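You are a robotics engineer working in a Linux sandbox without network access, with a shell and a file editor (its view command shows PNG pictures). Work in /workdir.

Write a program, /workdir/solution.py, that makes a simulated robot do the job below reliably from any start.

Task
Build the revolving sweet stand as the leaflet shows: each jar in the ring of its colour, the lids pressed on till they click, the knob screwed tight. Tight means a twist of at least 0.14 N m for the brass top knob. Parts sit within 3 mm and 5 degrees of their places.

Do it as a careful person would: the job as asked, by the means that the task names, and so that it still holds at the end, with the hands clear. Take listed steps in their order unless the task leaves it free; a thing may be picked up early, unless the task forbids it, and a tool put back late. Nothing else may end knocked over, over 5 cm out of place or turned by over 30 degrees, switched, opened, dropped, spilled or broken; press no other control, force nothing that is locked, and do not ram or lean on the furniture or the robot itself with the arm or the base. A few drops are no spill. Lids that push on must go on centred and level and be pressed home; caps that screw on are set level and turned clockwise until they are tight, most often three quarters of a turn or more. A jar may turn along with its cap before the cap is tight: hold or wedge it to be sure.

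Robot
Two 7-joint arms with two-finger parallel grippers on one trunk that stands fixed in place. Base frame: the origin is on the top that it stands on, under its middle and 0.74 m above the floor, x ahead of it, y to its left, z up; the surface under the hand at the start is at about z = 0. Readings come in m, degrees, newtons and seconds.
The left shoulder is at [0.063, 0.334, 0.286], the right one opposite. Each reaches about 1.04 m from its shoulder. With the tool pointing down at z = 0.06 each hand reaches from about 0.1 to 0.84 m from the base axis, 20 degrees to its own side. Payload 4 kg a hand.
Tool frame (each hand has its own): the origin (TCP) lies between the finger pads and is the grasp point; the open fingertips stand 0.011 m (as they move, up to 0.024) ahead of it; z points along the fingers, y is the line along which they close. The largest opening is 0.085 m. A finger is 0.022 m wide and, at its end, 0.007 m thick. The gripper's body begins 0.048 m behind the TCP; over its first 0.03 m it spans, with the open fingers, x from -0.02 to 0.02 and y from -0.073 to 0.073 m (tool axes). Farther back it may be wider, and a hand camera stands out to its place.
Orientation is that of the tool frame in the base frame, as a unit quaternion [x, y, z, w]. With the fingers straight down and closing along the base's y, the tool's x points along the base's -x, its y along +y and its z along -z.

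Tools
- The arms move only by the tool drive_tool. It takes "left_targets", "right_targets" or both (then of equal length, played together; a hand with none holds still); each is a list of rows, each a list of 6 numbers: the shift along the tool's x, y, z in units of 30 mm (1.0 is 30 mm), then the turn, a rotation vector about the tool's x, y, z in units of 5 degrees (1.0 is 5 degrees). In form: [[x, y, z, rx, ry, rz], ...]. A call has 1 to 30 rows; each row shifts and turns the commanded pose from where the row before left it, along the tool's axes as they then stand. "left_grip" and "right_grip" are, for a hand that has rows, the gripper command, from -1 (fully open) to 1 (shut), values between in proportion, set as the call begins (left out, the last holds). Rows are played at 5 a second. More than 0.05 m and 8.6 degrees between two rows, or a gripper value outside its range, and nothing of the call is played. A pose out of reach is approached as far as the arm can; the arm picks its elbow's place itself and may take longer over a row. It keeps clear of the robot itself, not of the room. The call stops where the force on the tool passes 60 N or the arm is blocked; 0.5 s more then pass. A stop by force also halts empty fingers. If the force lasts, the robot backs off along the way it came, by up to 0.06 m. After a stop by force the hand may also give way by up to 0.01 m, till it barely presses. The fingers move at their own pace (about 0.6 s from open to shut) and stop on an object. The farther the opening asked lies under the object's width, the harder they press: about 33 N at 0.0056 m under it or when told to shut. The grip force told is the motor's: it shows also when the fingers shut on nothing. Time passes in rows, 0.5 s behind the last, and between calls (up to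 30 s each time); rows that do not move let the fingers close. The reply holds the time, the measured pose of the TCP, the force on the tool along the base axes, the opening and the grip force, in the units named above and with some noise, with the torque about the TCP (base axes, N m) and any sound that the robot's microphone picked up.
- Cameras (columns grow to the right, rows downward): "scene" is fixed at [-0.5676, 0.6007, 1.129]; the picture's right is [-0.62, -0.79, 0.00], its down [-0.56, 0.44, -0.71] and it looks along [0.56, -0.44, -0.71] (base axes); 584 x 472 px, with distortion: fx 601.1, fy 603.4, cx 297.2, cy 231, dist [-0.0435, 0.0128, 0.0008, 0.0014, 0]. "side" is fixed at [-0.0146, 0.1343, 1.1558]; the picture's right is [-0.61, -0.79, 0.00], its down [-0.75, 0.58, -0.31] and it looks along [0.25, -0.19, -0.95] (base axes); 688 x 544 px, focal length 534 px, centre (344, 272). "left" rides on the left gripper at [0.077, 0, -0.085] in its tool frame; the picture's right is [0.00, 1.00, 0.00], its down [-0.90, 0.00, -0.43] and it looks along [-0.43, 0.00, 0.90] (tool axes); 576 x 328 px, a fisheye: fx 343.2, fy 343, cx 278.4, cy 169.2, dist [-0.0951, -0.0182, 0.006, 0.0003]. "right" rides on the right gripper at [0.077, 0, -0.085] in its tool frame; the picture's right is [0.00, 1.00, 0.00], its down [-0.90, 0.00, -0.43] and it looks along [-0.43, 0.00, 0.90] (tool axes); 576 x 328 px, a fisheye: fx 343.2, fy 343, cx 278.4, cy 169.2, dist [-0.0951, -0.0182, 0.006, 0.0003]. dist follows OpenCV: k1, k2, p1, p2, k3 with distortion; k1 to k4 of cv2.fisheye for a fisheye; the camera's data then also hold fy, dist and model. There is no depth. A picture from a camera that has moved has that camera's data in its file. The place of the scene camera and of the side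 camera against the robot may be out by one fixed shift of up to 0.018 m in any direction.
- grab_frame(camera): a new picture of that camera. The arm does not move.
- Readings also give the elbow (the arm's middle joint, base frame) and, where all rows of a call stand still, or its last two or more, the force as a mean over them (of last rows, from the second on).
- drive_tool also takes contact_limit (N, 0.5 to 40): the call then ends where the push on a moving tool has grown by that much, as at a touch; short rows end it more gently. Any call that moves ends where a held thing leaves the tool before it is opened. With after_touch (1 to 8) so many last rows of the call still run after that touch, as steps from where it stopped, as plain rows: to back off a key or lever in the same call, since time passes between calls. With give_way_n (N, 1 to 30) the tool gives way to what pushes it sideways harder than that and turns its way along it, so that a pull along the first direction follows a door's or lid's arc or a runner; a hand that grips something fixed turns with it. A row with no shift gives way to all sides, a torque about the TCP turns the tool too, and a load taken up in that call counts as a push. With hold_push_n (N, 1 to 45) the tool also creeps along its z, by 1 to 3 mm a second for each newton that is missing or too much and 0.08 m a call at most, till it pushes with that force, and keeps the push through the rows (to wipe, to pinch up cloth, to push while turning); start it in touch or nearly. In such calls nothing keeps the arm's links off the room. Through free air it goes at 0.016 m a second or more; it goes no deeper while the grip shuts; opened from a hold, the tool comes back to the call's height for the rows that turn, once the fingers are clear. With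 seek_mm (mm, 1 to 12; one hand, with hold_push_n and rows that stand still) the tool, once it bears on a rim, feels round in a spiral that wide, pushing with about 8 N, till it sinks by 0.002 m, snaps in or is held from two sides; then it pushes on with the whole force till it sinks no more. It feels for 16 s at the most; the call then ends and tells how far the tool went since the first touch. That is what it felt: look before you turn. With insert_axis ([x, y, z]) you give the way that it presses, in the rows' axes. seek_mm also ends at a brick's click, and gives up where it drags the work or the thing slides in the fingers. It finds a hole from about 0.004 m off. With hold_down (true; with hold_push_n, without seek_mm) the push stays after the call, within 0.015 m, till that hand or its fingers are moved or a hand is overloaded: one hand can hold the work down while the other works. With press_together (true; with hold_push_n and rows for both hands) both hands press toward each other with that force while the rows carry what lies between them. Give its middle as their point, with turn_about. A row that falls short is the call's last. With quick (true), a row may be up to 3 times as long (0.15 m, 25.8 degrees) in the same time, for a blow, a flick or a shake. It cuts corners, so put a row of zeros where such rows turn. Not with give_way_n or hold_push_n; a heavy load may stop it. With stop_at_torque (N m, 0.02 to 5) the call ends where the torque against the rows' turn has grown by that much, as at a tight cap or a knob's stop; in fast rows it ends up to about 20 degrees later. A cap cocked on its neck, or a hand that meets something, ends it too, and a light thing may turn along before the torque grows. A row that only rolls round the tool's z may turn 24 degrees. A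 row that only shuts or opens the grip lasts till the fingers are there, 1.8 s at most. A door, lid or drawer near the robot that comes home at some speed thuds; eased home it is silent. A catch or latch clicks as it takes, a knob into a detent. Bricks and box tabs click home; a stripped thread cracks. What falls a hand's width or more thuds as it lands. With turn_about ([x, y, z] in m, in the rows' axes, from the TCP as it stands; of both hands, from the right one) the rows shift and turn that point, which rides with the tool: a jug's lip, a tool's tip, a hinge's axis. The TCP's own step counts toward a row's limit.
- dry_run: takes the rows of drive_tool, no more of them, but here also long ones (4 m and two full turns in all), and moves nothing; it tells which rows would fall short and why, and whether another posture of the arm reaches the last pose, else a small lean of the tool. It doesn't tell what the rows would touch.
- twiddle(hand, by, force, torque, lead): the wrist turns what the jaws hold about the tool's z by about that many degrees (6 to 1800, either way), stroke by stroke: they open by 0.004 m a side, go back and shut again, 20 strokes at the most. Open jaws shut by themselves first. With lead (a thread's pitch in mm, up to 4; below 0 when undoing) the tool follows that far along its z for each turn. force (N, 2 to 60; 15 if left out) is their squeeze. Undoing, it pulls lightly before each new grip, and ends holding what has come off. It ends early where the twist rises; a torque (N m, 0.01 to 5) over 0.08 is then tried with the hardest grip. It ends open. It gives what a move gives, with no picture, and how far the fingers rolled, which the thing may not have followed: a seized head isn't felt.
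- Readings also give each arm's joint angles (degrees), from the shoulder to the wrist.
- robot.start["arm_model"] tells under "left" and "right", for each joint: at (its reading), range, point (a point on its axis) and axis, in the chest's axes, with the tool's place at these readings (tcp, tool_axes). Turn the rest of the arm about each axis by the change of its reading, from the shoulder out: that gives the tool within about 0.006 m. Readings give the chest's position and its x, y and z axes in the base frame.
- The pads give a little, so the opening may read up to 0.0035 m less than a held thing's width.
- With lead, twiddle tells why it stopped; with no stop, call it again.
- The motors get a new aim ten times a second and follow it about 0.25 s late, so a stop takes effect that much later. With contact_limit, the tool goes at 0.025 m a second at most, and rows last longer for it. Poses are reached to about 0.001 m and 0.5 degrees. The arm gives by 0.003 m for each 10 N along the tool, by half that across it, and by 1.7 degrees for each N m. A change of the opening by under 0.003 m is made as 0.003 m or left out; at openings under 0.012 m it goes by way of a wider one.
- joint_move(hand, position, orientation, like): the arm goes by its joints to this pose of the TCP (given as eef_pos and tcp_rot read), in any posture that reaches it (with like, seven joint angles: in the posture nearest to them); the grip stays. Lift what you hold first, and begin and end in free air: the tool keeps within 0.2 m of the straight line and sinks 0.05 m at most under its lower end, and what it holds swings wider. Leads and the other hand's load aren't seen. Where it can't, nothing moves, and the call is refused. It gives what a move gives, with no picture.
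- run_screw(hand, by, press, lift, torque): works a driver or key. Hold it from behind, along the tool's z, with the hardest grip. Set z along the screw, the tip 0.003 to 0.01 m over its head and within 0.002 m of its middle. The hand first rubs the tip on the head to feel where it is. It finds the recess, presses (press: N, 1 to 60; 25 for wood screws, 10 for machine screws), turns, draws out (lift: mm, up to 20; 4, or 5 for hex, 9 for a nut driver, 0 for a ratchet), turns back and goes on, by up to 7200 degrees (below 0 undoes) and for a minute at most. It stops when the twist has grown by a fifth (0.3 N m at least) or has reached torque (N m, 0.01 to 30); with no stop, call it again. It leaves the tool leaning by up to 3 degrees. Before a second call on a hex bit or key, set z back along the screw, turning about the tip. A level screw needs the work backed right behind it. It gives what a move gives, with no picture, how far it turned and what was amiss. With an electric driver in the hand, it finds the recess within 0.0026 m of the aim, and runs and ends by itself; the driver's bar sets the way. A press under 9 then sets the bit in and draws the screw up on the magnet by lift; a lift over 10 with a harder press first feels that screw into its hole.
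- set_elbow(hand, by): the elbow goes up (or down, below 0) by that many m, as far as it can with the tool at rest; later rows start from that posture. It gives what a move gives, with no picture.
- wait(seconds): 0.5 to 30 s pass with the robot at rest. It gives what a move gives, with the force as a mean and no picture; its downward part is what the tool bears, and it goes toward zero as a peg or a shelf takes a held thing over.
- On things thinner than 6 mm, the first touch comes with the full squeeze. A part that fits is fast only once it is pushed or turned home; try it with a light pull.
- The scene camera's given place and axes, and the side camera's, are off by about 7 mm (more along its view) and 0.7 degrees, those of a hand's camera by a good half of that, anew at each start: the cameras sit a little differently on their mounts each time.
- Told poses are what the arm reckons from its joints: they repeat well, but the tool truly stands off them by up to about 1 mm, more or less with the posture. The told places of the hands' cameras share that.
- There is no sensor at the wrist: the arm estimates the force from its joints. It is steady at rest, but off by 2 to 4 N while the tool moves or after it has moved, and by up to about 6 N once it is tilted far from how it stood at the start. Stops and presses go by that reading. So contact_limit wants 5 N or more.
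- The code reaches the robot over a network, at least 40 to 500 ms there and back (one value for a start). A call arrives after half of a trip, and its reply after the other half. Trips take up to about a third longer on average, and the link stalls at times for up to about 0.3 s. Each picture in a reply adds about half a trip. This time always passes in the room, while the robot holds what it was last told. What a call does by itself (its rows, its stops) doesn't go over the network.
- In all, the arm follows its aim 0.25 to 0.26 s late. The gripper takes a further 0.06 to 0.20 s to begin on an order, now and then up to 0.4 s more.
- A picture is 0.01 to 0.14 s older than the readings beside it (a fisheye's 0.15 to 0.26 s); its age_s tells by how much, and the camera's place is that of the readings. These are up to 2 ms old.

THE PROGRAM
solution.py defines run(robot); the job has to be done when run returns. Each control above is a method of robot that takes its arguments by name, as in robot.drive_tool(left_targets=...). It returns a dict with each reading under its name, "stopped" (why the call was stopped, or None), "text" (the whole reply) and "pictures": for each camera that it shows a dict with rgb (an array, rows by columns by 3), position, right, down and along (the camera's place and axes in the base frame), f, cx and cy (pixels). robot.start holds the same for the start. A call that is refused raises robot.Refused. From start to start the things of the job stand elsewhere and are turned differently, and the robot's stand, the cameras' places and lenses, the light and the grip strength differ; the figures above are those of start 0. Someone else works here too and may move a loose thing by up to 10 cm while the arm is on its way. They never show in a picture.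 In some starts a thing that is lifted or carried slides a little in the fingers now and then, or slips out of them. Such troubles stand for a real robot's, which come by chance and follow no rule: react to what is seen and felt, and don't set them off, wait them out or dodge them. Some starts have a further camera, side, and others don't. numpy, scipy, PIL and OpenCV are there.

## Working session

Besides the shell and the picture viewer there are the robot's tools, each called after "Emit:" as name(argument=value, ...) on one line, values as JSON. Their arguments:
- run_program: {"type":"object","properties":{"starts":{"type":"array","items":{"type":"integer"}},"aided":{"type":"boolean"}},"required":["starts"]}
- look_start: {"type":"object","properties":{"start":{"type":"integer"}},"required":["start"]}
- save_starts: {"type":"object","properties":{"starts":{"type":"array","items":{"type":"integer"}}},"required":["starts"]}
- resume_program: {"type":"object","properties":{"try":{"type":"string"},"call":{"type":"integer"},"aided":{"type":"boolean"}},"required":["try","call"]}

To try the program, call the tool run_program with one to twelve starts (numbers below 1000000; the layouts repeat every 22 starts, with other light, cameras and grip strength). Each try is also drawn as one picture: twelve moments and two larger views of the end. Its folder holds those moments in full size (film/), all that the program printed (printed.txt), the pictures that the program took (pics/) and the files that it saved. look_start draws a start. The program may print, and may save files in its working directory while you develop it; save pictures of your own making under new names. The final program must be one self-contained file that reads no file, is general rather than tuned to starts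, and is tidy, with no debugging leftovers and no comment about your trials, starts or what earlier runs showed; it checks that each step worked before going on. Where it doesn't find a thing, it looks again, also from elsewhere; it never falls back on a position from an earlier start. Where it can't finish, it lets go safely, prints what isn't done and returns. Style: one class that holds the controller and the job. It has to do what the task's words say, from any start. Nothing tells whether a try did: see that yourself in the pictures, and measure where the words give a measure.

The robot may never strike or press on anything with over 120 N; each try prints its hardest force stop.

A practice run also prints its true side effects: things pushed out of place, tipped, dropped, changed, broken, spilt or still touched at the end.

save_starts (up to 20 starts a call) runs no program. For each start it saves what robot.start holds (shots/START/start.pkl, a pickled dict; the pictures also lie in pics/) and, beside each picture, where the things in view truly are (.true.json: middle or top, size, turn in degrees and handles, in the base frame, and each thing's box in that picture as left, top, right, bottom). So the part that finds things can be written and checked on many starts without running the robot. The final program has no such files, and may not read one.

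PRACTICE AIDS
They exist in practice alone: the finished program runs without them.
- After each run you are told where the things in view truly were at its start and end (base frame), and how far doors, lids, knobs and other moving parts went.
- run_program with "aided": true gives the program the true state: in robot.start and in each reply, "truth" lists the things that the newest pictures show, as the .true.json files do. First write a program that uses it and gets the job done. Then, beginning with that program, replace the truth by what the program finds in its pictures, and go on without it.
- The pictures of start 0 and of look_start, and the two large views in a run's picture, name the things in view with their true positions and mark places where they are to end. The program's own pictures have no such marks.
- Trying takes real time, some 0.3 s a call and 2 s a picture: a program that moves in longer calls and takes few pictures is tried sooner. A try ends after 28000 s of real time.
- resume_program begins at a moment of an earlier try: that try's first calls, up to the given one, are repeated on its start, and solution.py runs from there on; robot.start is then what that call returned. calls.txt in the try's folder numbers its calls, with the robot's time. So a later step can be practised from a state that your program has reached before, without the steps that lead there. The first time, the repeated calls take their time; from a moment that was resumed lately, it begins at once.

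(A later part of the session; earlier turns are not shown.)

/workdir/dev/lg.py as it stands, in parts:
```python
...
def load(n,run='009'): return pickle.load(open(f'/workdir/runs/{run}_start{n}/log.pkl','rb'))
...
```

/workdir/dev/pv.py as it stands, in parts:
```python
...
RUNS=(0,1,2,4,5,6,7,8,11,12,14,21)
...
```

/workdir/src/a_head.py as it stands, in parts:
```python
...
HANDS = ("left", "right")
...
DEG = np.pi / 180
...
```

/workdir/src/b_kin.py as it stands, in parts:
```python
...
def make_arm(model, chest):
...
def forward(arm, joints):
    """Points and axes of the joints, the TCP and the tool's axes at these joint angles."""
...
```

```bash
cd /workdir; cat dev/lg.py dev/pv.py dev/sv.py dev/cl.py dev/hv.py dev/truth.py dev/events.py dev/pp.sh dev/offplan.py; ls runs; ls runs/009_start0; ls shots/0 shots/0/pics; cat shots/0/pics/000_scene.true.json | head -c 1500
```

```text
import pickle,numpy as np,sys
sys.path.insert(0,'/workdir/dev')
def load(n,run='009'): return pickle.load(open(f'/workdir/runs/{run}_start{n}/log.pkl','rb'))
def pics(L,tag=None):
    out=[]
    for i,(c,a,s) in enumerate(L):
        if c=='grab_frame' and (tag is None or s.get('tag','').startswith(tag)):
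            out.append((i,a['camera'],s['pictures'][a['camera']],s))
    return out
import sys;sys.path.insert(0,'/workdir/dev')
from lg import *;from mont import mont
import glob,os
exec(''.join(open(f).read() for f in sorted(glob.glob('/workdir/src/[a-l]_*.py'))))
np.set_printoptions(precision=2,suppress=True,linewidth=200)
RUNS=(0,1,2,4,5,6,7,8,11,12,14,21)
def tpose(s,h): return np.array(s[h+'_eef_pos']),Rotation.from_quat(s[h+'_tcp_rot']).as_matrix()
NOM=(np.array([.077,0,-.085]),Rotation.from_euler('xyz',[-25.5,0,90],degrees=True).as_matrix())
def as_mount(e): return NOM[0]+NOM[1]@e[:3],NOM[1]@Rotation.from_rotvec(e[3:]).as_matrix()
def told_of(L): s=L[0][2];return {h:told_mount(s['pictures'][h],*tpose(s,h)) for h in HANDS}
def views_of(L,tag=None,mounts=None):
    out=[];W={};s0=L[0][2];mounts=mounts or told_of(L)
    arms={h:make_arm(s0['arm_model'][h],np.array(s0['chest position'])) for h in HANDS}
    for i,h,p,s in pics(L):
        if h not in HANDS: continue
        if h in W and tag and not s.get('tag','').startswith(tag): continue
        M=TRUNK+[c for g in HANDS for c in arm_cylinders(arms[g],np.array(s[g+'_joint angles'])*DEG,g!=h)]
        v=make_view(h,p,*tpose(s,h),s[h+'_opening'],M);aim(v,mounts[h])
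        if h not in W: W[h]=table_colour(v)
        if tag and not s.get('tag','').startswith(tag): continue
        develop(v,W[h]);v.s=s;v.i=i;v.tag=s.get('tag','');out.append(v)
    return out
def things_of(s):
    out=[]
    for t in s['truth']:
        k=t['name'].split()[-1];out.append(Record(kind=k,name=t['name'],colour=t['name'].split()[0] if k=='jar' else None,at=np.r_[t['centre'][:2],t['foot_top_z'][0]],yaw=t['yaw']*DEG+(np.pi/4 if k=='turntable' else -np.pi/2 if k=='leaflet' else 0),tilt=t['tilt'],size=t['size'],centre=np.array(t['centre'])))
    return out
def tintpic(v):
    C=dict(red=(255,0,0),green=(0,255,0),yellow=(255,255,0),brown=(90,0,160),wood=(160,90,0),pale=(150,150,150))
    return np.clip(sum(v.tints[k][...,None]*np.array(c) for k,c in C.items())*(.3+.7*v.clear[...,None])+(1-v.clear[...,None])*[0,0,90],0,255).astype(np.uint8)
def tmount(n): return {h:as_mount(e) for h,e in pickle.load(open(f'/workdir/dev/mount{n}.pkl','rb')).items()}
from pv import *
import time
OUT=[];B=(-.12,1.05,-.72,.72)
def like(k,c=None,z=0): return Record(kind=k,colour=c,at=np.array([.3,0,z]),yaw=0.)
for a in sys.argv[1:]:
    run,n=a.split(':') if ':' in a else ('009',a);n=int(n)
    L=load(n,run);told=told_of(L);M=dict(told);V=views_of(L,'survey' if run!='008' else None);T=things_of(L[0][2])+things_of(V[-1].s);t0=time.time();K=[]
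    T+=[Record(kind='board',colour=None,at=(t.at+.075*level(t.yaw+np.pi/2))*[1,1,0],yaw=t.yaw+np.pi/2) for t in T if t.kind=='washer'];T=[t for t in T if not(t.kind=='board' and hasattr(t,'name'))];OUT.clear()
    def rep(F,k,c=None,take=1):
        o=f'  {c or "":6}{k:9}'
        for f in F[:take+1]:
            t=min([t for t in T if t.kind==k and t.colour==c],key=lambda t:np.linalg.norm(t.at-f.at));e=np.linalg.norm((t.at-f.at)[:2])*1e3
            o+=f' | s{f.score:.2f} f{f.fit:.2f} e{e:.1f}'+(f' y{wrap(f.yaw-t.yaw)/DEG:.0f}' if k in('turntable','board','leaflet') else '')
        OUT.append((c or '',k,[(f.score,f.fit,np.linalg.norm((min([t for t in T if t.kind==k and t.colour==c],key=lambda t:np.linalg.norm(t.at-f.at)).at-f.at)[:2])*1e3) for f in F],take))
        if os.environ.get('V'):print(o)
        K.extend(F[:take])
    print(a)
    for k in('foot','turntable'): rep(search(V,like(k),K,B),k)
    calibrate(V,M,told,K,.013);calibrate(V,M,told,K,.003)
    rep(search(V,like('leaflet'),K,B),'leaflet')
    lf=K[-1]
    for v in V: paint(v,lf.at+Rotation.from_rotvec(lf.yaw*UP).apply(CORNERS['leaflet']))
    rep(search(V,like('board'),K,B),'board')
    rep(search(V,like('sign'),K,B),'sign')
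    for c in COLOURS: rep(search(V,like('jar',c),K,B),'jar',c)
    rep(search(V,like('washer',z=.018),K,B),'washer')
    rep(search(V,like('knob'),K,B),'knob')
    rep(search(V,like('lid'),K,B,10),'lid',take=4)
    for c,k,F,take in OUT:
        g=F[:take];b=[f for f in F[take:] if f[2]>50]
        print(' ',c[:1]+k[:4],'MISS' if len(g)<take else '%.2f/%.2f/%.0f'%(min(f[0] for f in g),min(f[1] for f in g),max(f[2] for f in g)),'(%.2f/%.2f)'%b[0][:2] if b else '',end='')
    print()
    for k in (1,):
        if k: calibrate(V,M,told,[t for t in K if t.kind in('foot','turntable','lid')],.003)
        if run=='009':
            R=tmount(n);print('  cal',*[np.r_[(M[h][0]-R[h][0])*1e3,Rotation.from_matrix(R[h][1].T@M[h][1]).as_rotvec()/DEG].round(1) for h in HANDS],round(time.time()-t0))
    pickle.dump(M,open(f'/workdir/dev/cal{n}.pkl','wb'))
from pv import *
import collections,time
R=collections.defaultdict(list)
for n in map(int,sys.argv[1:]):
    L=load(n);M=pickle.load(open(f'cal{n}.pkl','rb'))
    for v in views_of(L,'look',M):
        T=[t for t in things_of(v.s) if t.kind in PROFILES and t.kind not in('board','leaflet')];name=v.tag[5:]
        t=min([t for t in T if t.name==name],key=lambda t:np.linalg.norm(t.at-v.tcp));O=[o for o in T if o is not t]
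        t0=time.time();F=search([v],t,O,(t.at[0]-.117,t.at[0]+.12,t.at[1]-.113,t.at[1]+.12));t0=time.time()-t0
        ang=np.degrees(np.arccos(unit(v.eye-t.at)[2]))
        if not F: print('none',n,v.i,name);continue
        f=F[0];e=(f.at-t.at)*1e3;ex=e@unit(v.tool[:,0]*[1,1,0]);ey=e@v.tool[:,1];b=[g for g in F[1:] if np.linalg.norm(g.at-t.at)>.045]
        R[t.kind].append((ex,ey,f.score,f.fit,b[0].score if b else 0,b[0].fit if b else 0,t0,ang,wrap(f.yaw-t.yaw)/DEG*(t.kind=='turntable')))
        if np.hypot(ex,ey)>1.8 or f.score<.68: print(n,v.i,name,'ang %.0f err %.1f %.1f s %.2f f %.2f tilt'%(ang,ex,ey,f.score,f.fit),t.tilt)
for k,a in R.items():
    a=np.array(a);print(f'{k:9}',len(a),'mean',a[:,:2].mean(0),'sd',a[:,:2].std(0),'score',a[:,2].min().round(2),np.median(a[:,2]).round(2),'fit',a[:,3].min().round(2),np.median(a[:,3]).round(2),'2nd',a[:,4].max().round(2),a[:,5].max().round(2),'t',a[:,6].mean().round(2),'yaw',abs(a[:,8]).max().round(1))
from pv import *
import collections
R=collections.defaultdict(list)
for n in map(int,sys.argv[1:]):
    L=load(n);M=pickle.load(open(f'cal{n}.pkl','rb'));G=None
    for v in views_of(L,None,M):
        T=[t for t in things_of(v.s) if t.kind in PROFILES and t.kind not in('board','leaflet')];name=v.tag[v.tag.find(' ')+1:];c=[t for t in T if t.name==name]
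        if not c: continue
        t=min(c,key=lambda t:np.linalg.norm(t.centre-v.tcp));t.at=t.centre-UP*dict(washer=.002,turntable=.025,sign=.0425,knob=.011,jar=.041,lid=.014)[t.kind];O=[o for o in T if o is not t]
        if v.tag.startswith('grip'): G=v.tcp-t.at;GT=v.tool
        ah=np.cross(v.tool[:,1],UP)
        if v.tag.startswith('hover'):
            g=Record(**vars(t));g.at=v.tcp-(G@np.cross(GT[:,1],UP))*ah-G[2]*UP
            f=settle([v],g,[],.009,0,np.array([ah,UP]));e=(f.at-t.at)*1e3;sl=(t.at-g.at)*1e3
            R['hand '+t.kind].append((e@ah,e[2],f.fit,f.share))
            if max(abs(e@ah),abs(e[2]))>2 or np.linalg.norm(sl)>2 or t.tilt>3: print(n,v.i,name,'slid %.1f %.1f tilt %d  err %.1f %.1f fit %.2f share %.2f'%(sl@ah,sl[2],t.tilt,e@ah,e[2],f.fit,f.share))
        if v.tag.startswith(('hover','after')):
            k='turntable' if t.kind in('jar','lid') else 'foot' if t.kind in('washer','turntable') else 'sign' if t.kind=='knob' else 'turntable'
            for u in [u for u in T if u.kind==k and u is not t]:
                g=Record(**vars(u));g.at=u.at+[.001,-.0015,0];g.yaw+=3*DEG
                f=settle([v],g,cores([o for o in T if o is not u]),.004,8*DEG*(k=='turntable'));e=(f.at-u.at)*1e3
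                R[v.tag[:5]+' '+t.kind+'>'+k].append((np.hypot(*e[:2]),wrap(f.yaw-u.yaw)/DEG*(k=='turntable'),f.fit,f.share))
for k,a in sorted(R.items()):
    a=np.array(a);print(f'{k:24}',len(a),'mean',a[:,:2].mean(0),'sd',a[:,:2].std(0),'max',abs(a[:,:2]).max(0),'fit',a[:,2].min().round(2),np.median(a[:,2]).round(2),'share',a[:,3].min().round(2),np.median(a[:,3]).round(2))
import json,glob
def truth(s):
    T={}
    for f in sorted(glob.glob(f'/workdir/shots/{s}/pics/*.true.json')):
        for t in json.load(open(f))['things']:
            T.setdefault((t['name'],tuple(t['centre'])),t)
    return list(T.values())
"""Lists from truth logs: things that jump while no hand is near, and slips in the hand."""
import sys,pickle,numpy as np
from scipy.spatial.transform import Rotation as R
np.set_printoptions(precision=3,suppress=True,linewidth=200)
for f in sys.argv[1:]:
    L=pickle.load(open(f+'/log.pkl','rb'));print('--',f,'grip',max(l[2]['left_finger_force'] for l in L),max(l[2]['right_finger_force'] for l in L))
    for i in range(1,len(L)):
        a,b=L[i-1][2],L[i][2]
        for t in b.get('truth',[]):
            c=[u for u in a.get('truth',[]) if u['name']==t['name']]
            if not c or len(c)!=sum(u['name']==t['name'] for u in b['truth']): continue
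            u=min(c,key=lambda u:np.linalg.norm(np.subtract(u['centre'],t['centre'])));d=np.subtract(t['centre'],u['centre'])
            near=[h for h in('left','right') if np.linalg.norm(np.subtract(a[h+'_eef_pos'],u['centre']))<.045]
            if not near and np.linalg.norm(d)>.008 and u['foot_top_z'][0]<.025 and 'lid' not in t['name'] or not near and 'lid' in t['name'] and .008<np.linalg.norm(d) and u['foot_top_z'][0]<.01 and t['foot_top_z'][0]<.01:
                print(i,L[i][0],'t',b['clock'],'JUMP',t['name'],u['centre'],'->',t['centre'],t['tilt'],'dyaw',t['yaw']-u['yaw'],'hand dist',[round(float(np.linalg.norm(np.subtract(b[h+'_eef_pos'],u['centre']))),2) for h in('left','right')])
            for h in near:
                if a[h+'_finger_force']>10 and L[i][0]=='drive_tool' and not any(k in L[i][1] for k in('hold_push_n','contact_limit',h+'_grip')):
                    o=[R.from_quat(s[h+'_tcp_rot']).inv().apply(np.subtract(v['centre'],s[h+'_eef_pos'])) for s,v in((a,u),(b,t))]
                    if np.linalg.norm(o[1]-o[0])>.0025 or abs(t['tilt']-u['tilt'])>3: print(i,'t',b['clock'],'SLIP',t['name'],(o[1]-o[0])*1000,u['centre'],t['centre'],'tilt',u['tilt'],t['tilt'],'tcp z',b[h+'_eef_pos'][2],b['stopped'],b[h+'_opening'],[l for l in b['text'].split('\n') if 'heard' in l])
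#!/bin/bash
# compact view of a dev log
sed -e 's/stopped in row [0-9]* ([a-z]* hand): //; s/the force on the tool changed by as mu[a-z]*/TOUCH/; s/ stop  \[\]//; s/ tcp \[[^]]*\]//; s/ \[\]$//; s/sweet stand //; s/sweet //; s/brass [a-z]* //' "$1"
import sys,time;sys.path.insert(0,'/workdir');sys.path.insert(0,'/workdir/dev')
from solution import *;import pickle
from truth import truth
np.set_printoptions(precision=3,suppress=True,linewidth=170)
WALL={0:.69,5:.47,7:.46,15:.44}
def world(s):
    th=[];ex=[]
    for t in truth(s):
        n=t['name'];at=np.r_[t['centre'][:2],t['foot_top_z'][0]];yaw=t['yaw']*DEG
        if 'leaflet' in n: leaf=(np.r_[at[:2],0],yaw-np.pi/2);continue
        if 'board' in n: continue
        k=n.split()[-1];th.append(Record(kind=k,at=at,yaw=yaw,colour=n.split()[0]))
        if k=='washer':
            d=level(yaw+np.pi/2)
            ex+=[(*(at+d*u)[:2],.04,0,.01) for u in np.linspace(0,.15,5)]+[(*(at+d*.15)[:2],.005,0,.045)]
    n=level(np.round(leaf[1]/(np.pi/2))*np.pi/2);w=WALL.get(s,-(leaf[0]@n)+.11)
    return th,ex,[leaflet_faces(*leaf),np.array([[*n,w]])]
def room(arms,h,th,ex,sol,skip):
    c=list(TRUNK)+ex
    for t in th:
        if t is not skip: c+=[(*t.at[:2],r,t.at[2]+a,t.at[2]+b) for r,a,b in PARTS[t.kind].body]
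    for g,a in arms.items():
        if g!=h:
            P,_,tcp,ax=forward(a,PARKED);B=hand_balls(.085)[[20,24,26,28]]
            c+=[(x,y,.06,z-.06,z+.06) for x,y,z in np.r_[link_balls(P),placed(B,tcp,ax)]]+[(*a.shoulder[:2],.055,0,.34)]
    own=Record(cylinders=np.array(c+[(*arms[h].shoulder[:2],.05,0,.33)]),solids=sol)
    return own
if __name__=='__main__':
  for s in map(int,sys.argv[1:]):
    d=pickle.load(open(f'shots/{s}/start.pkl','rb'));arms={h:make_arm(d['arm_model'][h],np.array(d['chest position'])) for h in HANDS}
    th,ex,sol=world(s);g=lambda k:[t for t in th if t.kind==k];F=g('foot')[0].at;out=[];t0=time.time();yaw=0
    jobs=[('washer',.025),('turntable',.022),('sign',.072),('knob',.16)]+[('jar',.028)]*4+[('lid',.102)]*4
    for j,(k,z) in enumerate(jobs):
        t=g(k)[j%4 if j>3 else 0];part=PARTS[k];goal=F+UP*z
        if j>3: goal=goal+RING_CIRCLE*level(yaw+(COLOURS.index(g('jar')[j%4].colour))*np.pi/2)
        best=[]
        for h in HANDS:
            rm=room(arms,h,th,ex,sol,t);tl=(0,) if k=='knob' else part.tilts
            a=ends(arms[h],part,t.at[None],tl,rm,min(part.width+.022,.085),True,2);b=ends(arms[h],part,goal[None],tl,rm,part.width+.01,False,1)
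            a.cost+=.6*abs(a.tilt)
            for p in plan_carries(arms[h],part,a,b,{'jar':(.13,.21),'lid':(.15,.21)}.get(k,(.205,)),rm)[:1]: best.append((p.cost,h,p))
        if best:
            c,h,p=min(best,key=lambda b:b[0]);out.append('%s:%s%+d %.1f'%(k[:2],h[0],p.tilt/DEG,c))
            if k=='turntable': yaw=t.yaw+np.pi/4+p.turn
        else: out.append(k[:2]+':NONE')
        t.at=goal
    print(s,' '.join(out),'%.0fs'%(time.time()-t0),flush=True)
003_start0
004_start13
005_start13
006_start13
007_start13
008_start0
008_start12
008_start21
008_start5
009_start0
009_start1
009_start11
009_start12
009_start14
009_start2
009_start21
009_start4
009_start5
009_start6
009_start7
009_start8
calls.txt
film
film.png
log.pkl
pics
printed.txt
solution.py
shots/0:
pics
start.pkl

shots/0/pics:
000_left.json
000_left.png
000_left.true.json
000_right.json
000_right.png
000_right.true.json
000_scene.json
000_scene.png
000_scene.true.json
000_side.json
000_side.png
000_side.true.json
{"time_s": 0.0, "things": [{"name": "sweet stand foot", "centre": [0.326, -0.042, 0.091], "size": [0.15, 0.15, 0.182], "yaw": -103.0, "tilt": 0, "foot_top_z": [0.0, 0.182], "box": [253, 190, 311, 265]}, {"name": "brass thrust washer", "centre": [0.222, 0.337, 0.02], "size": [0.032, 0.03, 0.004], "yaw": -91.0, "tilt": 0, "foot_top_z": [0.018, 0.022], "box": [166, 336, 181, 347]}, {"name": "sweet stand turntable", "centre": [0.309, 0.164, 0.025], "size": [0.196, 0.196, 0.05], "yaw": -90.0, "tilt": 0, "foot_top_z": [0.0, 0.05], "box": [185, 253, 259, 316]}, {"name": "red sweet jar", "centre": [0.318, -0.527, 0.041], "size": [0.053, 0.053, 0.082], "yaw": -75.0, "tilt": 0, "foot_top_z": [0.0, 0.082], "box": [405, 146, 424, 176]}, {"name": "green sweet jar", "centre": [0.175, -0.12, 0.041], "size": [0.053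, 0.053, 0.082], "yaw": -162.0, "tilt": 0, "foot_top_z": [0.0, 0.082], "box": [331, 236, 354, 271]}, {"name": "yellow sweet jar", "centre": [0.371, -0.211, 0.041], "size": [0.053, 0.053, 0.082], "yaw": 153.0, "tilt": 0, "foot_top_z": [0.0, 0.082], "box": [311, 180, 331, 213]}, {"name": "brown sweet jar", "centre": [0.245, -0.402, 0.041], "size": [0.053, 0.053, 0.082], "yaw": -70.0, "tilt": 0, "foot_top_z": [0.0, 0.082], "box": [392, 175, 410, 204]}, {"name": "sweet stand sign", "centre": [0.362, 0.467, 0.043], "size": [0.052, 0.052, 0.085], "yaw": 138.0, "tilt": 0, "foot_top_z": [0.0, 0.085], "box": [74, 303, 101, 339]}, {"name": "sweet jar lid", "centre": [0.242, -0.287, 0.014], "
```

View /workdir/start0/pics/000_scene.png

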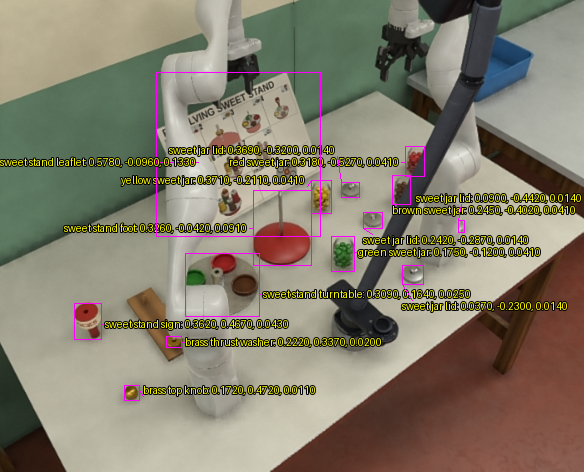

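View /workdir/v/plan0.png

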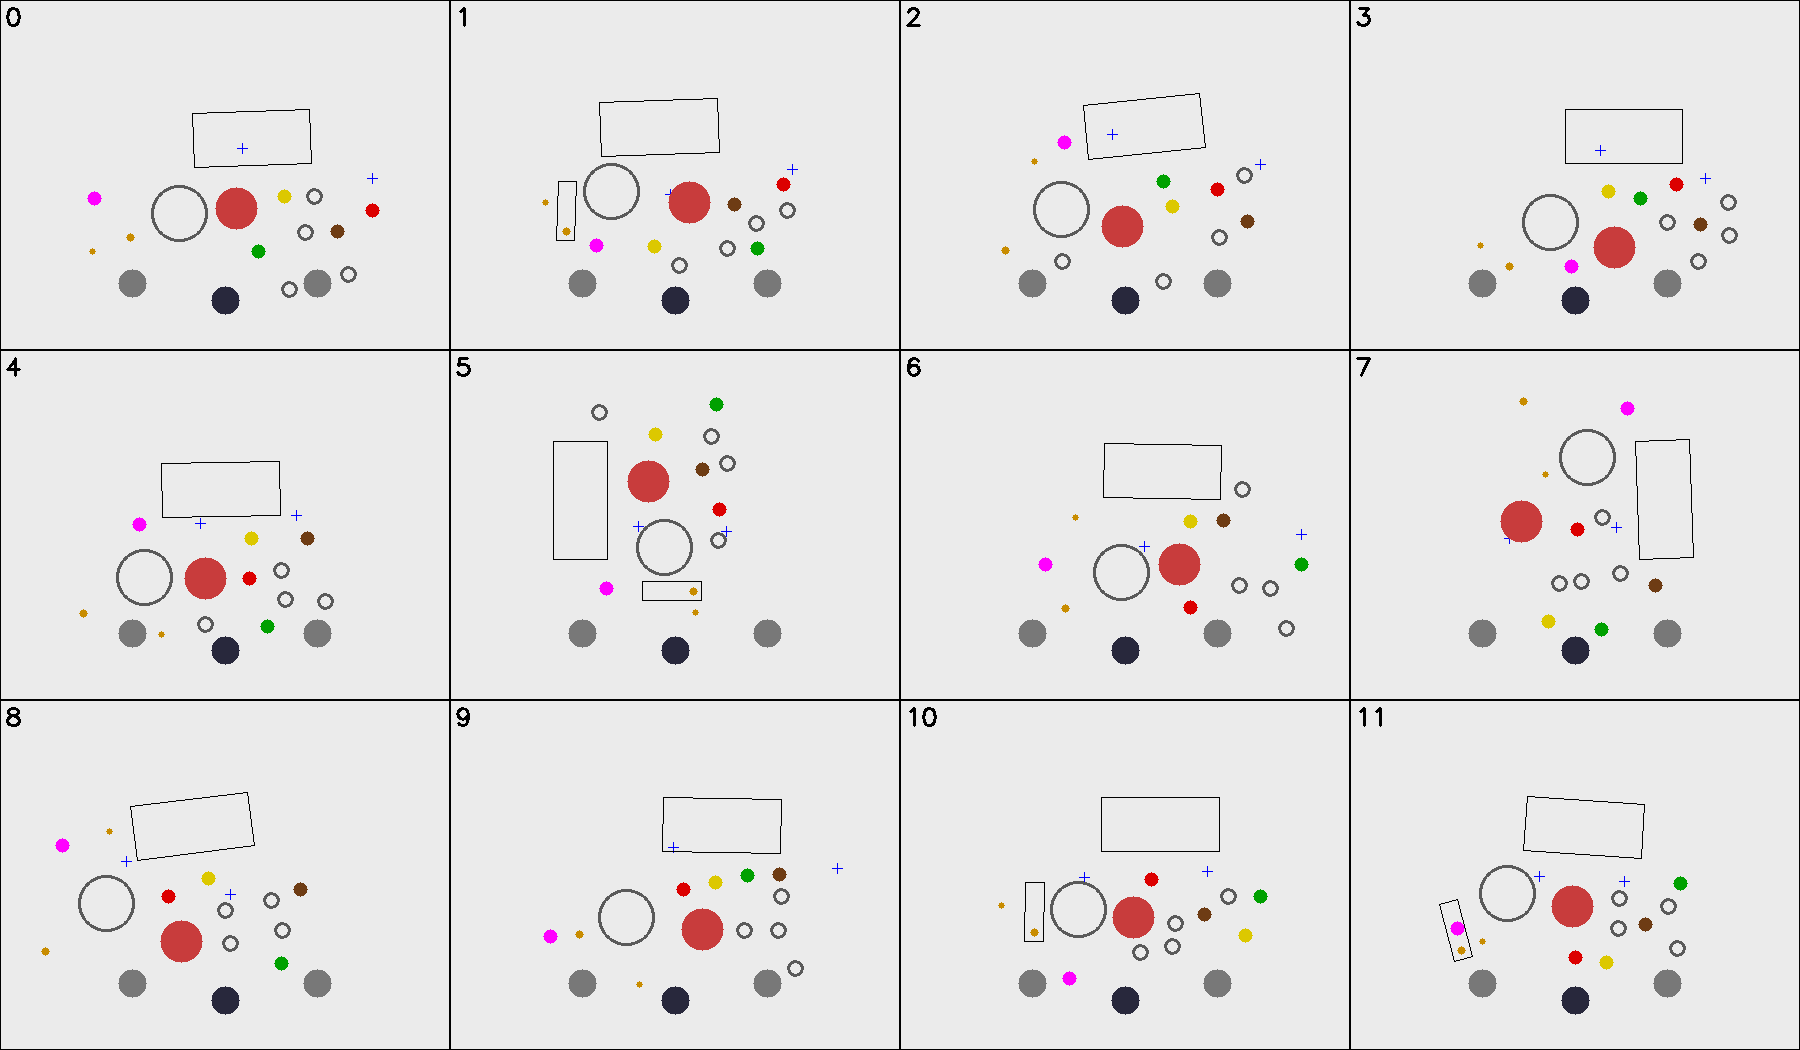

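View /workdir/v/plan1.png

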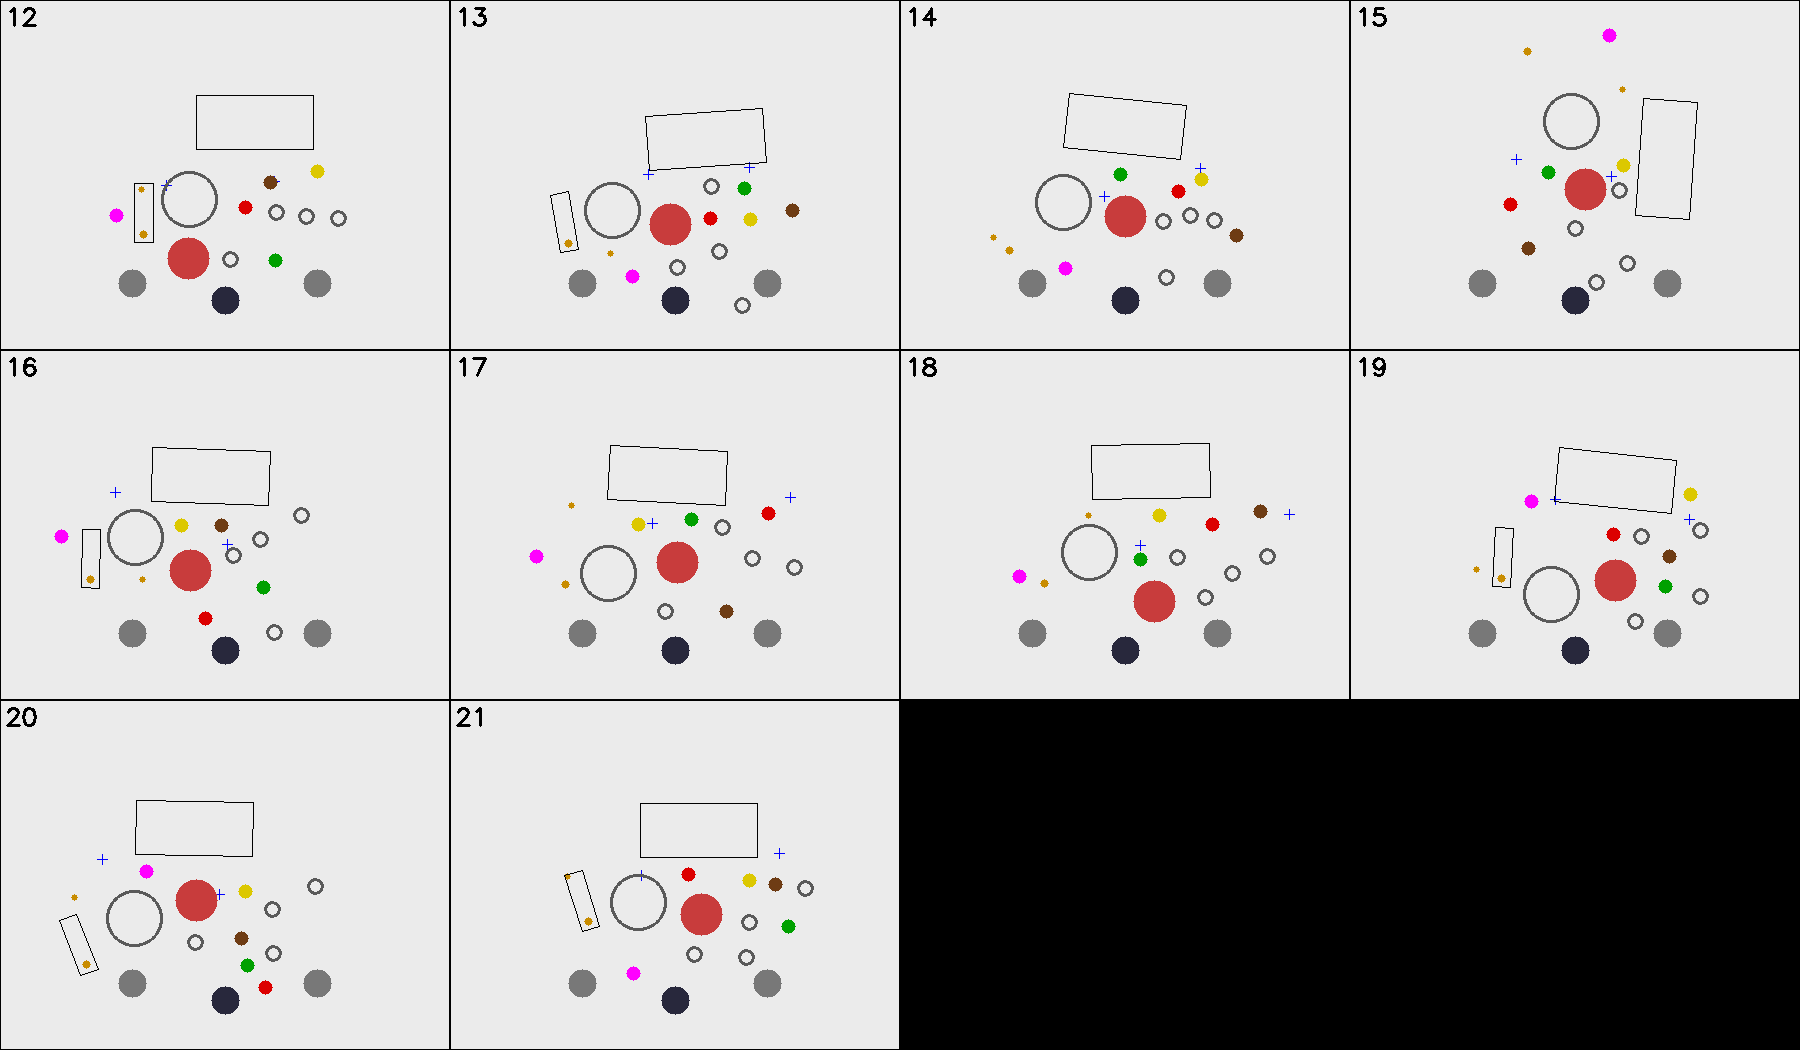

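```bash
cd /workdir; for n in 5 6 7 2; do echo "--- $n"; grep -n -i -E "refus|TROUBLE|NO PLAN|^==" runs/009_start$n/printed.txt | cut -c1-260; done; python3 - <<'E'
import sys;sys.path.insert(0,'dev')
from lg import *
for n in (5,6,7):
    L=load(n)
    print(n,len(L))
    for c,a,s in L[-4:]:
        print(c,{k:(np.round(v,3).tolist() if not isinstance(v,str) and np.size(v)<8 else '') for k,v in a.items()},s['left_joint angles'],s['right_joint angles'])
print(L[0][2]['arm_model']['left']['range'])
E
```

```text
--- 5
3:== 19 brass thrust washer left tilt 40 head 210 turn 45 cost 4.05
12:== 35 sweet stand turntable right tilt 40 head 0 turn -15 cost 1.95
25:== 57 sweet stand sign right tilt 15 head 105 turn -30 cost 0.23
34:== 73 brass top knob left tilt 0 head 180 turn 60 cost 1.18
57:== 98 red sweet jar left tilt -15 head 45 turn 15 cost 1.29
65:== 112 green sweet jar right tilt -45 head 150 turn 0 cost 1.97
66:refused it found no way there; nothing moved
67:refused it found no way there; nothing moved
68:refused it found no way there; nothing moved
69:TROUBLE the right arm finds no free way
--- 6
3:== 16 brass thrust washer right tilt 40 head 165 turn -45 cost 4.08
14:== 34 sweet stand turntable right tilt 40 head 165 turn -30 cost 1.94
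27:== 53 sweet stand sign right tilt -15 head 180 turn -45 cost 0.23
36:== 70 brass top knob left tilt 0 head 285 turn -45 cost 1.16
59:== 95 red sweet jar right tilt 30 head 240 turn -120 cost 1.5
67:== 112 green sweet jar right tilt 15 head 120 turn 75 cost 0.53
75:== 127 yellow sweet jar right tilt 15 head 195 turn 60 cost 0.66
83:== 141 brown sweet jar left tilt -45 head 165 turn 0 cost 1.01
84:refused it found no way there; nothing moved
85:TROUBLE the left arm finds no free way
--- 7
3:== 19 brass thrust washer left tilt 40 head 315 turn -30 cost 4.12
16:== 40 sweet stand turntable right tilt 40 head 315 turn 30 cost 1.94
17:refused it found no way there; nothing moved
18:refused it found no way there; nothing moved
19:refused it found no way there; nothing moved
20:TROUBLE the right arm finds no free way
--- 2
3:== 16 brass thrust washer right tilt 40 head 135 turn -15 cost 4.08
14:== 36 sweet stand turntable right tilt 40 head 150 turn 0 cost 1.96
25:== 54 sweet stand sign left tilt 0 head 240 turn -60 cost 0.05
34:== 72 brass top knob left tilt 0 head 315 turn -60 cost 1.17
57:== 94 red sweet jar right tilt 15 head 105 turn 45 cost 0.4
65:== 113 green sweet jar right tilt 15 head 195 turn 30 cost 0.72
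73:== 127 yellow sweet jar right tilt 15 head 315 turn 30 cost 0.93
81:== 143 brown sweet jar left tilt -30 head 120 turn 90 cost 0.88
89:== 162 sweet jar lid left tilt 30 head 165 turn -210 cost 7.65
102:== 181 sweet jar lid left tilt 15 head 255 turn 15 cost 1.81
119:NO PLAN sweet jar lid
120:== 201 sweet jar lid right tilt 0 head 210 turn 0 cost 0.03
127:NO PLAN sweet jar lid
128:== 218 sweet jar lid right tilt 0 head 210 turn 0 cost 0.02
135:NO PLAN sweet jar lid
136:== 232 sweet jar lid right tilt 0 head 285 turn 0 cost 0.01
143:NO PLAN sweet jar lid
144:== 246 sweet jar lid right tilt 0 head 285 turn 0 cost 0.01
151:TROUBLE take
5 118
joint_move {'hand': '', 'position': [0.504, 0.273, 0.536], 'like': [4.067, 11.267, 0.8, 53.333, -5.5, 100.267, 35.667], 'orientation': [0.929, -0.344, 0.139, 0.006]} [5.7, 11.2, 2.8, 53.4, -5.8, 100.3, 35.9] [0.1, -9.9, 0.0, 64.9, 0.1, 100.1, -0.1]
joint_move {'hand': '', 'position': [0.375, 0.329, 0.6], 'like': [0.0, -10.0, 0.0, 65.0, 0.0, 100.0, 0.0], 'orientation': [0.976, 0.0, 0.216, -0.0]} [-0.7, -10.1, -0.6, 65.0, -0.1, 99.9, 0.0] [0.1, -9.9, 0.0, 64.9, 0.1, 100.1, -0.1]
joint_move {'hand': '', 'position': [0.609, -0.109, 0.687], 'like': [6.677, 7.261, -0.943, 59.086, -33.141, 59.836, 26.27], 'orientation': [0.822, 0.233, 0.474, -0.211]} [-0.7, -10.0, -0.6, 64.9, -0.1, 100.0, 0.0] [6.0, 7.3, -2.3, 58.9, -32.2, 59.6, 25.7]
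joint_move {'hand': '', 'position': [0.545, -0.15, 0.653], 'like': [6.0, 2.11, -1.61, 60.73, -22.54, 71.72, 25.7], 'orientation': [0.862, 0.274, 0.405, -0.133]} [-0.7, -10.0, -0.6, 64.9, -0.1, 100.0, 0.0] [5.8, 2.0, -1.5, 60.9, -23.1, 71.7, 26.1]
6 147
joint_move {'hand': '', 'position': [0.375, -0.329, 0.6], 'like': [0.0, -10.0, 0.0, 65.0, 0.0, 100.0, 0.0], 'orientation': [0.976, -0.0, 0.216, -0.0]} [1.4, -9.9, 1.0, 64.8, 0.2, 100.1, -0.2] [0.2, -10.1, 0.3, 65.1, -0.1, 99.9, 0.2]
joint_move {'hand': '', 'position': [0.301, 0.268, 0.769], 'like': [-12.372, -18.281, -6.864, 43.829, -12.879, 104.55, 13.871], 'orientation': [0.895, -0.142, 0.423, -0.003]} [-11.2, -18.2, -6.8, 43.8, -12.1, 104.5, 13.3] [0.3, -10.1, 0.3, 65.0, 0.0, 99.9, 0.2]
joint_move {'hand': '', 'position': [0.167, 0.151, 0.872], 'like': [-26.145, -26.662, -14.729, 22.859, -25.958, 109.0, 27.942], 'orientation': [0.749, -0.32, 0.567, -0.125]} [-26.2, -26.6, -15.5, 22.8, -25.2, 109.0, 27.8] [0.3, -10.1, 0.3, 65.0, 0.0, 100.0, 0.2]
joint_move {'hand': '', 'position': [0.364, 0.057, 0.965], 'like': [-0.916, -2.686, -11.022, 29.262, -44.212, 74.265, 47.776], 'orientation': [0.552, -0.482, 0.668, 0.132]} [-3.2, -2.8, -12.4, 29.6, -45.5, 74.2, 48.4] [0.3, -10.1, 0.3, 65.0, 0.0, 99.9, 0.2]
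7 45
joint_move {'hand': '', 'position': [0.459, 0.236, 0.406], 'like': [-9.4, 3.5, -5.35, 90.3, -23.8, 76.75, -32.55], 'orientation': [0.916, 0.335, 0.027, 0.22]} [-14.1, 3.5, -10.4, 90.3, -23.6, 76.4, -32.7] [0.1, -9.9, 0.2, 64.8, -0.2, 100.1, 0.0]
joint_move {'hand': '', 'position': [0.375, 0.329, 0.6], 'like': [0.0, -10.0, 0.0, 65.0, 0.0, 100.0, 0.0], 'orientation': [0.976, 0.0, 0.217, -0.0]} [-1.5, -9.8, -0.9, 64.7, -0.4, 100.3, 0.4] [0.1, -9.9, 0.2, 64.8, -0.2, 100.2, 0.0]
joint_move {'hand': '', 'position': [0.567, -0.048, 0.696], 'like': [14.603, 4.852, -0.533, 61.273, -32.084, 57.912, -32.9], 'orientation': [0.835, -0.151, 0.3, -0.436]} [-1.5, -9.8, -0.9, 64.8, -0.4, 100.2, 0.4] [8.3, 5.2, -7.9, 61.0, -30.9, 57.7, -33.5]
joint_move {'hand': '', 'position': [0.519, -0.105, 0.657], 'like': [8.3, 0.64, -5.53, 62.2, -21.63, 70.39, -33.5], 'orientation': [0.89, -0.142, 0.282, -0.328]} [-1.5, -9.8, -0.9, 64.8, -0.4, 100.2, 0.4] [7.4, 0.8, -6.4, 61.9, -21.7, 70.7, -33.5]
[[-175.0, 175.0], [-126.0, 126.0], [-175.0, 175.0], [2.0, 145.0], [-175.0, 175.0], [-117.0, 117.0], [-175.0, 175.0]]
```

```bash
cd /workdir; cat > dev/t5.py <<'E'
from pv import *
L=load(5);s0=L[0][2];arms={h:make_arm(s0['arm_model'][h],np.array(s0['chest position'])) for h in HANDS}
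for h,q in (('right',[13.3,24.4,-2.2,53.3,-66.4,19.6,52.6]),('right',[29.1,19.7,-1.3,57.7,-64,15.6,-65.8]),('left',[24.4,21.3,-6.5,35.7,-62.5,39.5,67.6])):
    P,_,t,a=forward(arms[h],np.array(q)*DEG);print(h,q,t,a[:,2],'elbow',P[3],'wrist',P[5])
# all successful joint moves: min |j6|, flips
for n in RUNS:
    L=load(n);o=[]
    for i in range(1,len(L)):
        c,a,s=L[i]
        if c=='joint_move':
            h=a['hand'];q0=np.array(L[i-1][2][h+'_joint angles']);q1=np.array(s[h+'_joint angles'])
            o.append((q0[5],q1[5],np.abs(q1-a['like']).max(),a['position'][2],np.linalg.norm(np.subtract(a['position'],arms[h].shoulder)),Rotation.from_quat(a['orientation']).as_matrix()[2,2]))
    o=np.array(o);print(n,len(o),'min j6',o[:,1].min(),'min|j6|',abs(o[:,1]).min(),'flips',(o[:,0]*o[:,1]<0).sum(),'dev',o[:,2].max().round(1),'z',o[:,3].max().round(2),'reach',o[:,4].max().round(2),'toolz',o[:,5].max().round(2))
E
cd dev; OMP_NUM_THREADS=1 python3 t5.py
```

```text
right [13.3, 24.4, -2.2, 53.3, -66.4, 19.6, 52.6] [ 0.78 -0.04  0.76] [0.83 0.55 0.07] elbow [ 0.23 -0.3   0.67] wrist [ 0.52 -0.21  0.74]
right [29.1, 19.7, -1.3, 57.7, -64, 15.6, -65.8] [0.67 0.11 0.78] [0.71 0.7  0.1 ] elbow [ 0.19 -0.27  0.68] wrist [ 0.45 -0.11  0.75]
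left [24.4, 21.3, -6.5, 35.7, -62.5, 39.5, 67.6] [ 0.56 -0.14  0.91] [ 0.41 -0.89  0.2 ] elbow [0.2  0.27 0.68] wrist [0.43 0.14 0.85]
0 58 min j6 45.5 min|j6| 45.5 flips 0 dev 9.0 z 0.6 reach 0.73 toolz -0.53
1 58 min j6 -69.9 min|j6| 5.8 flips 2 dev 16.4 z 0.81 reach 0.72 toolz -0.09
2 49 min j6 50.3 min|j6| 50.3 flips 0 dev 10.7 z 0.69 reach 0.77 toolz -0.39
4 55 min j6 53.2 min|j6| 53.2 flips 0 dev 13.2 z 0.6 reach 0.69 toolz -0.77
5 29 min j6 55.2 min|j6| 55.2 flips 0 dev 15.5 z 0.69 reach 0.71 toolz -0.46
6 30 min j6 64.5 min|j6| 64.5 flips 0 dev 12.2 z 0.96 reach 0.79 toolz -0.07
7 18 min j6 57.3 min|j6| 57.3 flips 0 dev 13.5 z 0.7 reach 0.81 toolz -0.44
8 45 min j6 43.3 min|j6| 43.3 flips 0 dev 9.7 z 0.6 reach 0.77 toolz -0.77
11 52 min j6 -91.3 min|j6| 4.4 flips 2 dev 18.3 z 0.63 reach 0.74 toolz -0.18
12 61 min j6 -91.3 min|j6| 8.4 flips 2 dev 16.6 z 0.67 reach 0.74 toolz -0.19
14 52 min j6 43.0 min|j6| 43.0 flips 0 dev 13.0 z 0.7 reach 0.73 toolz -0.77
21 51 min j6 53.0 min|j6| 53.0 flips 0 dev 12.4 z 0.6 reach 0.7 toolz -0.77
```

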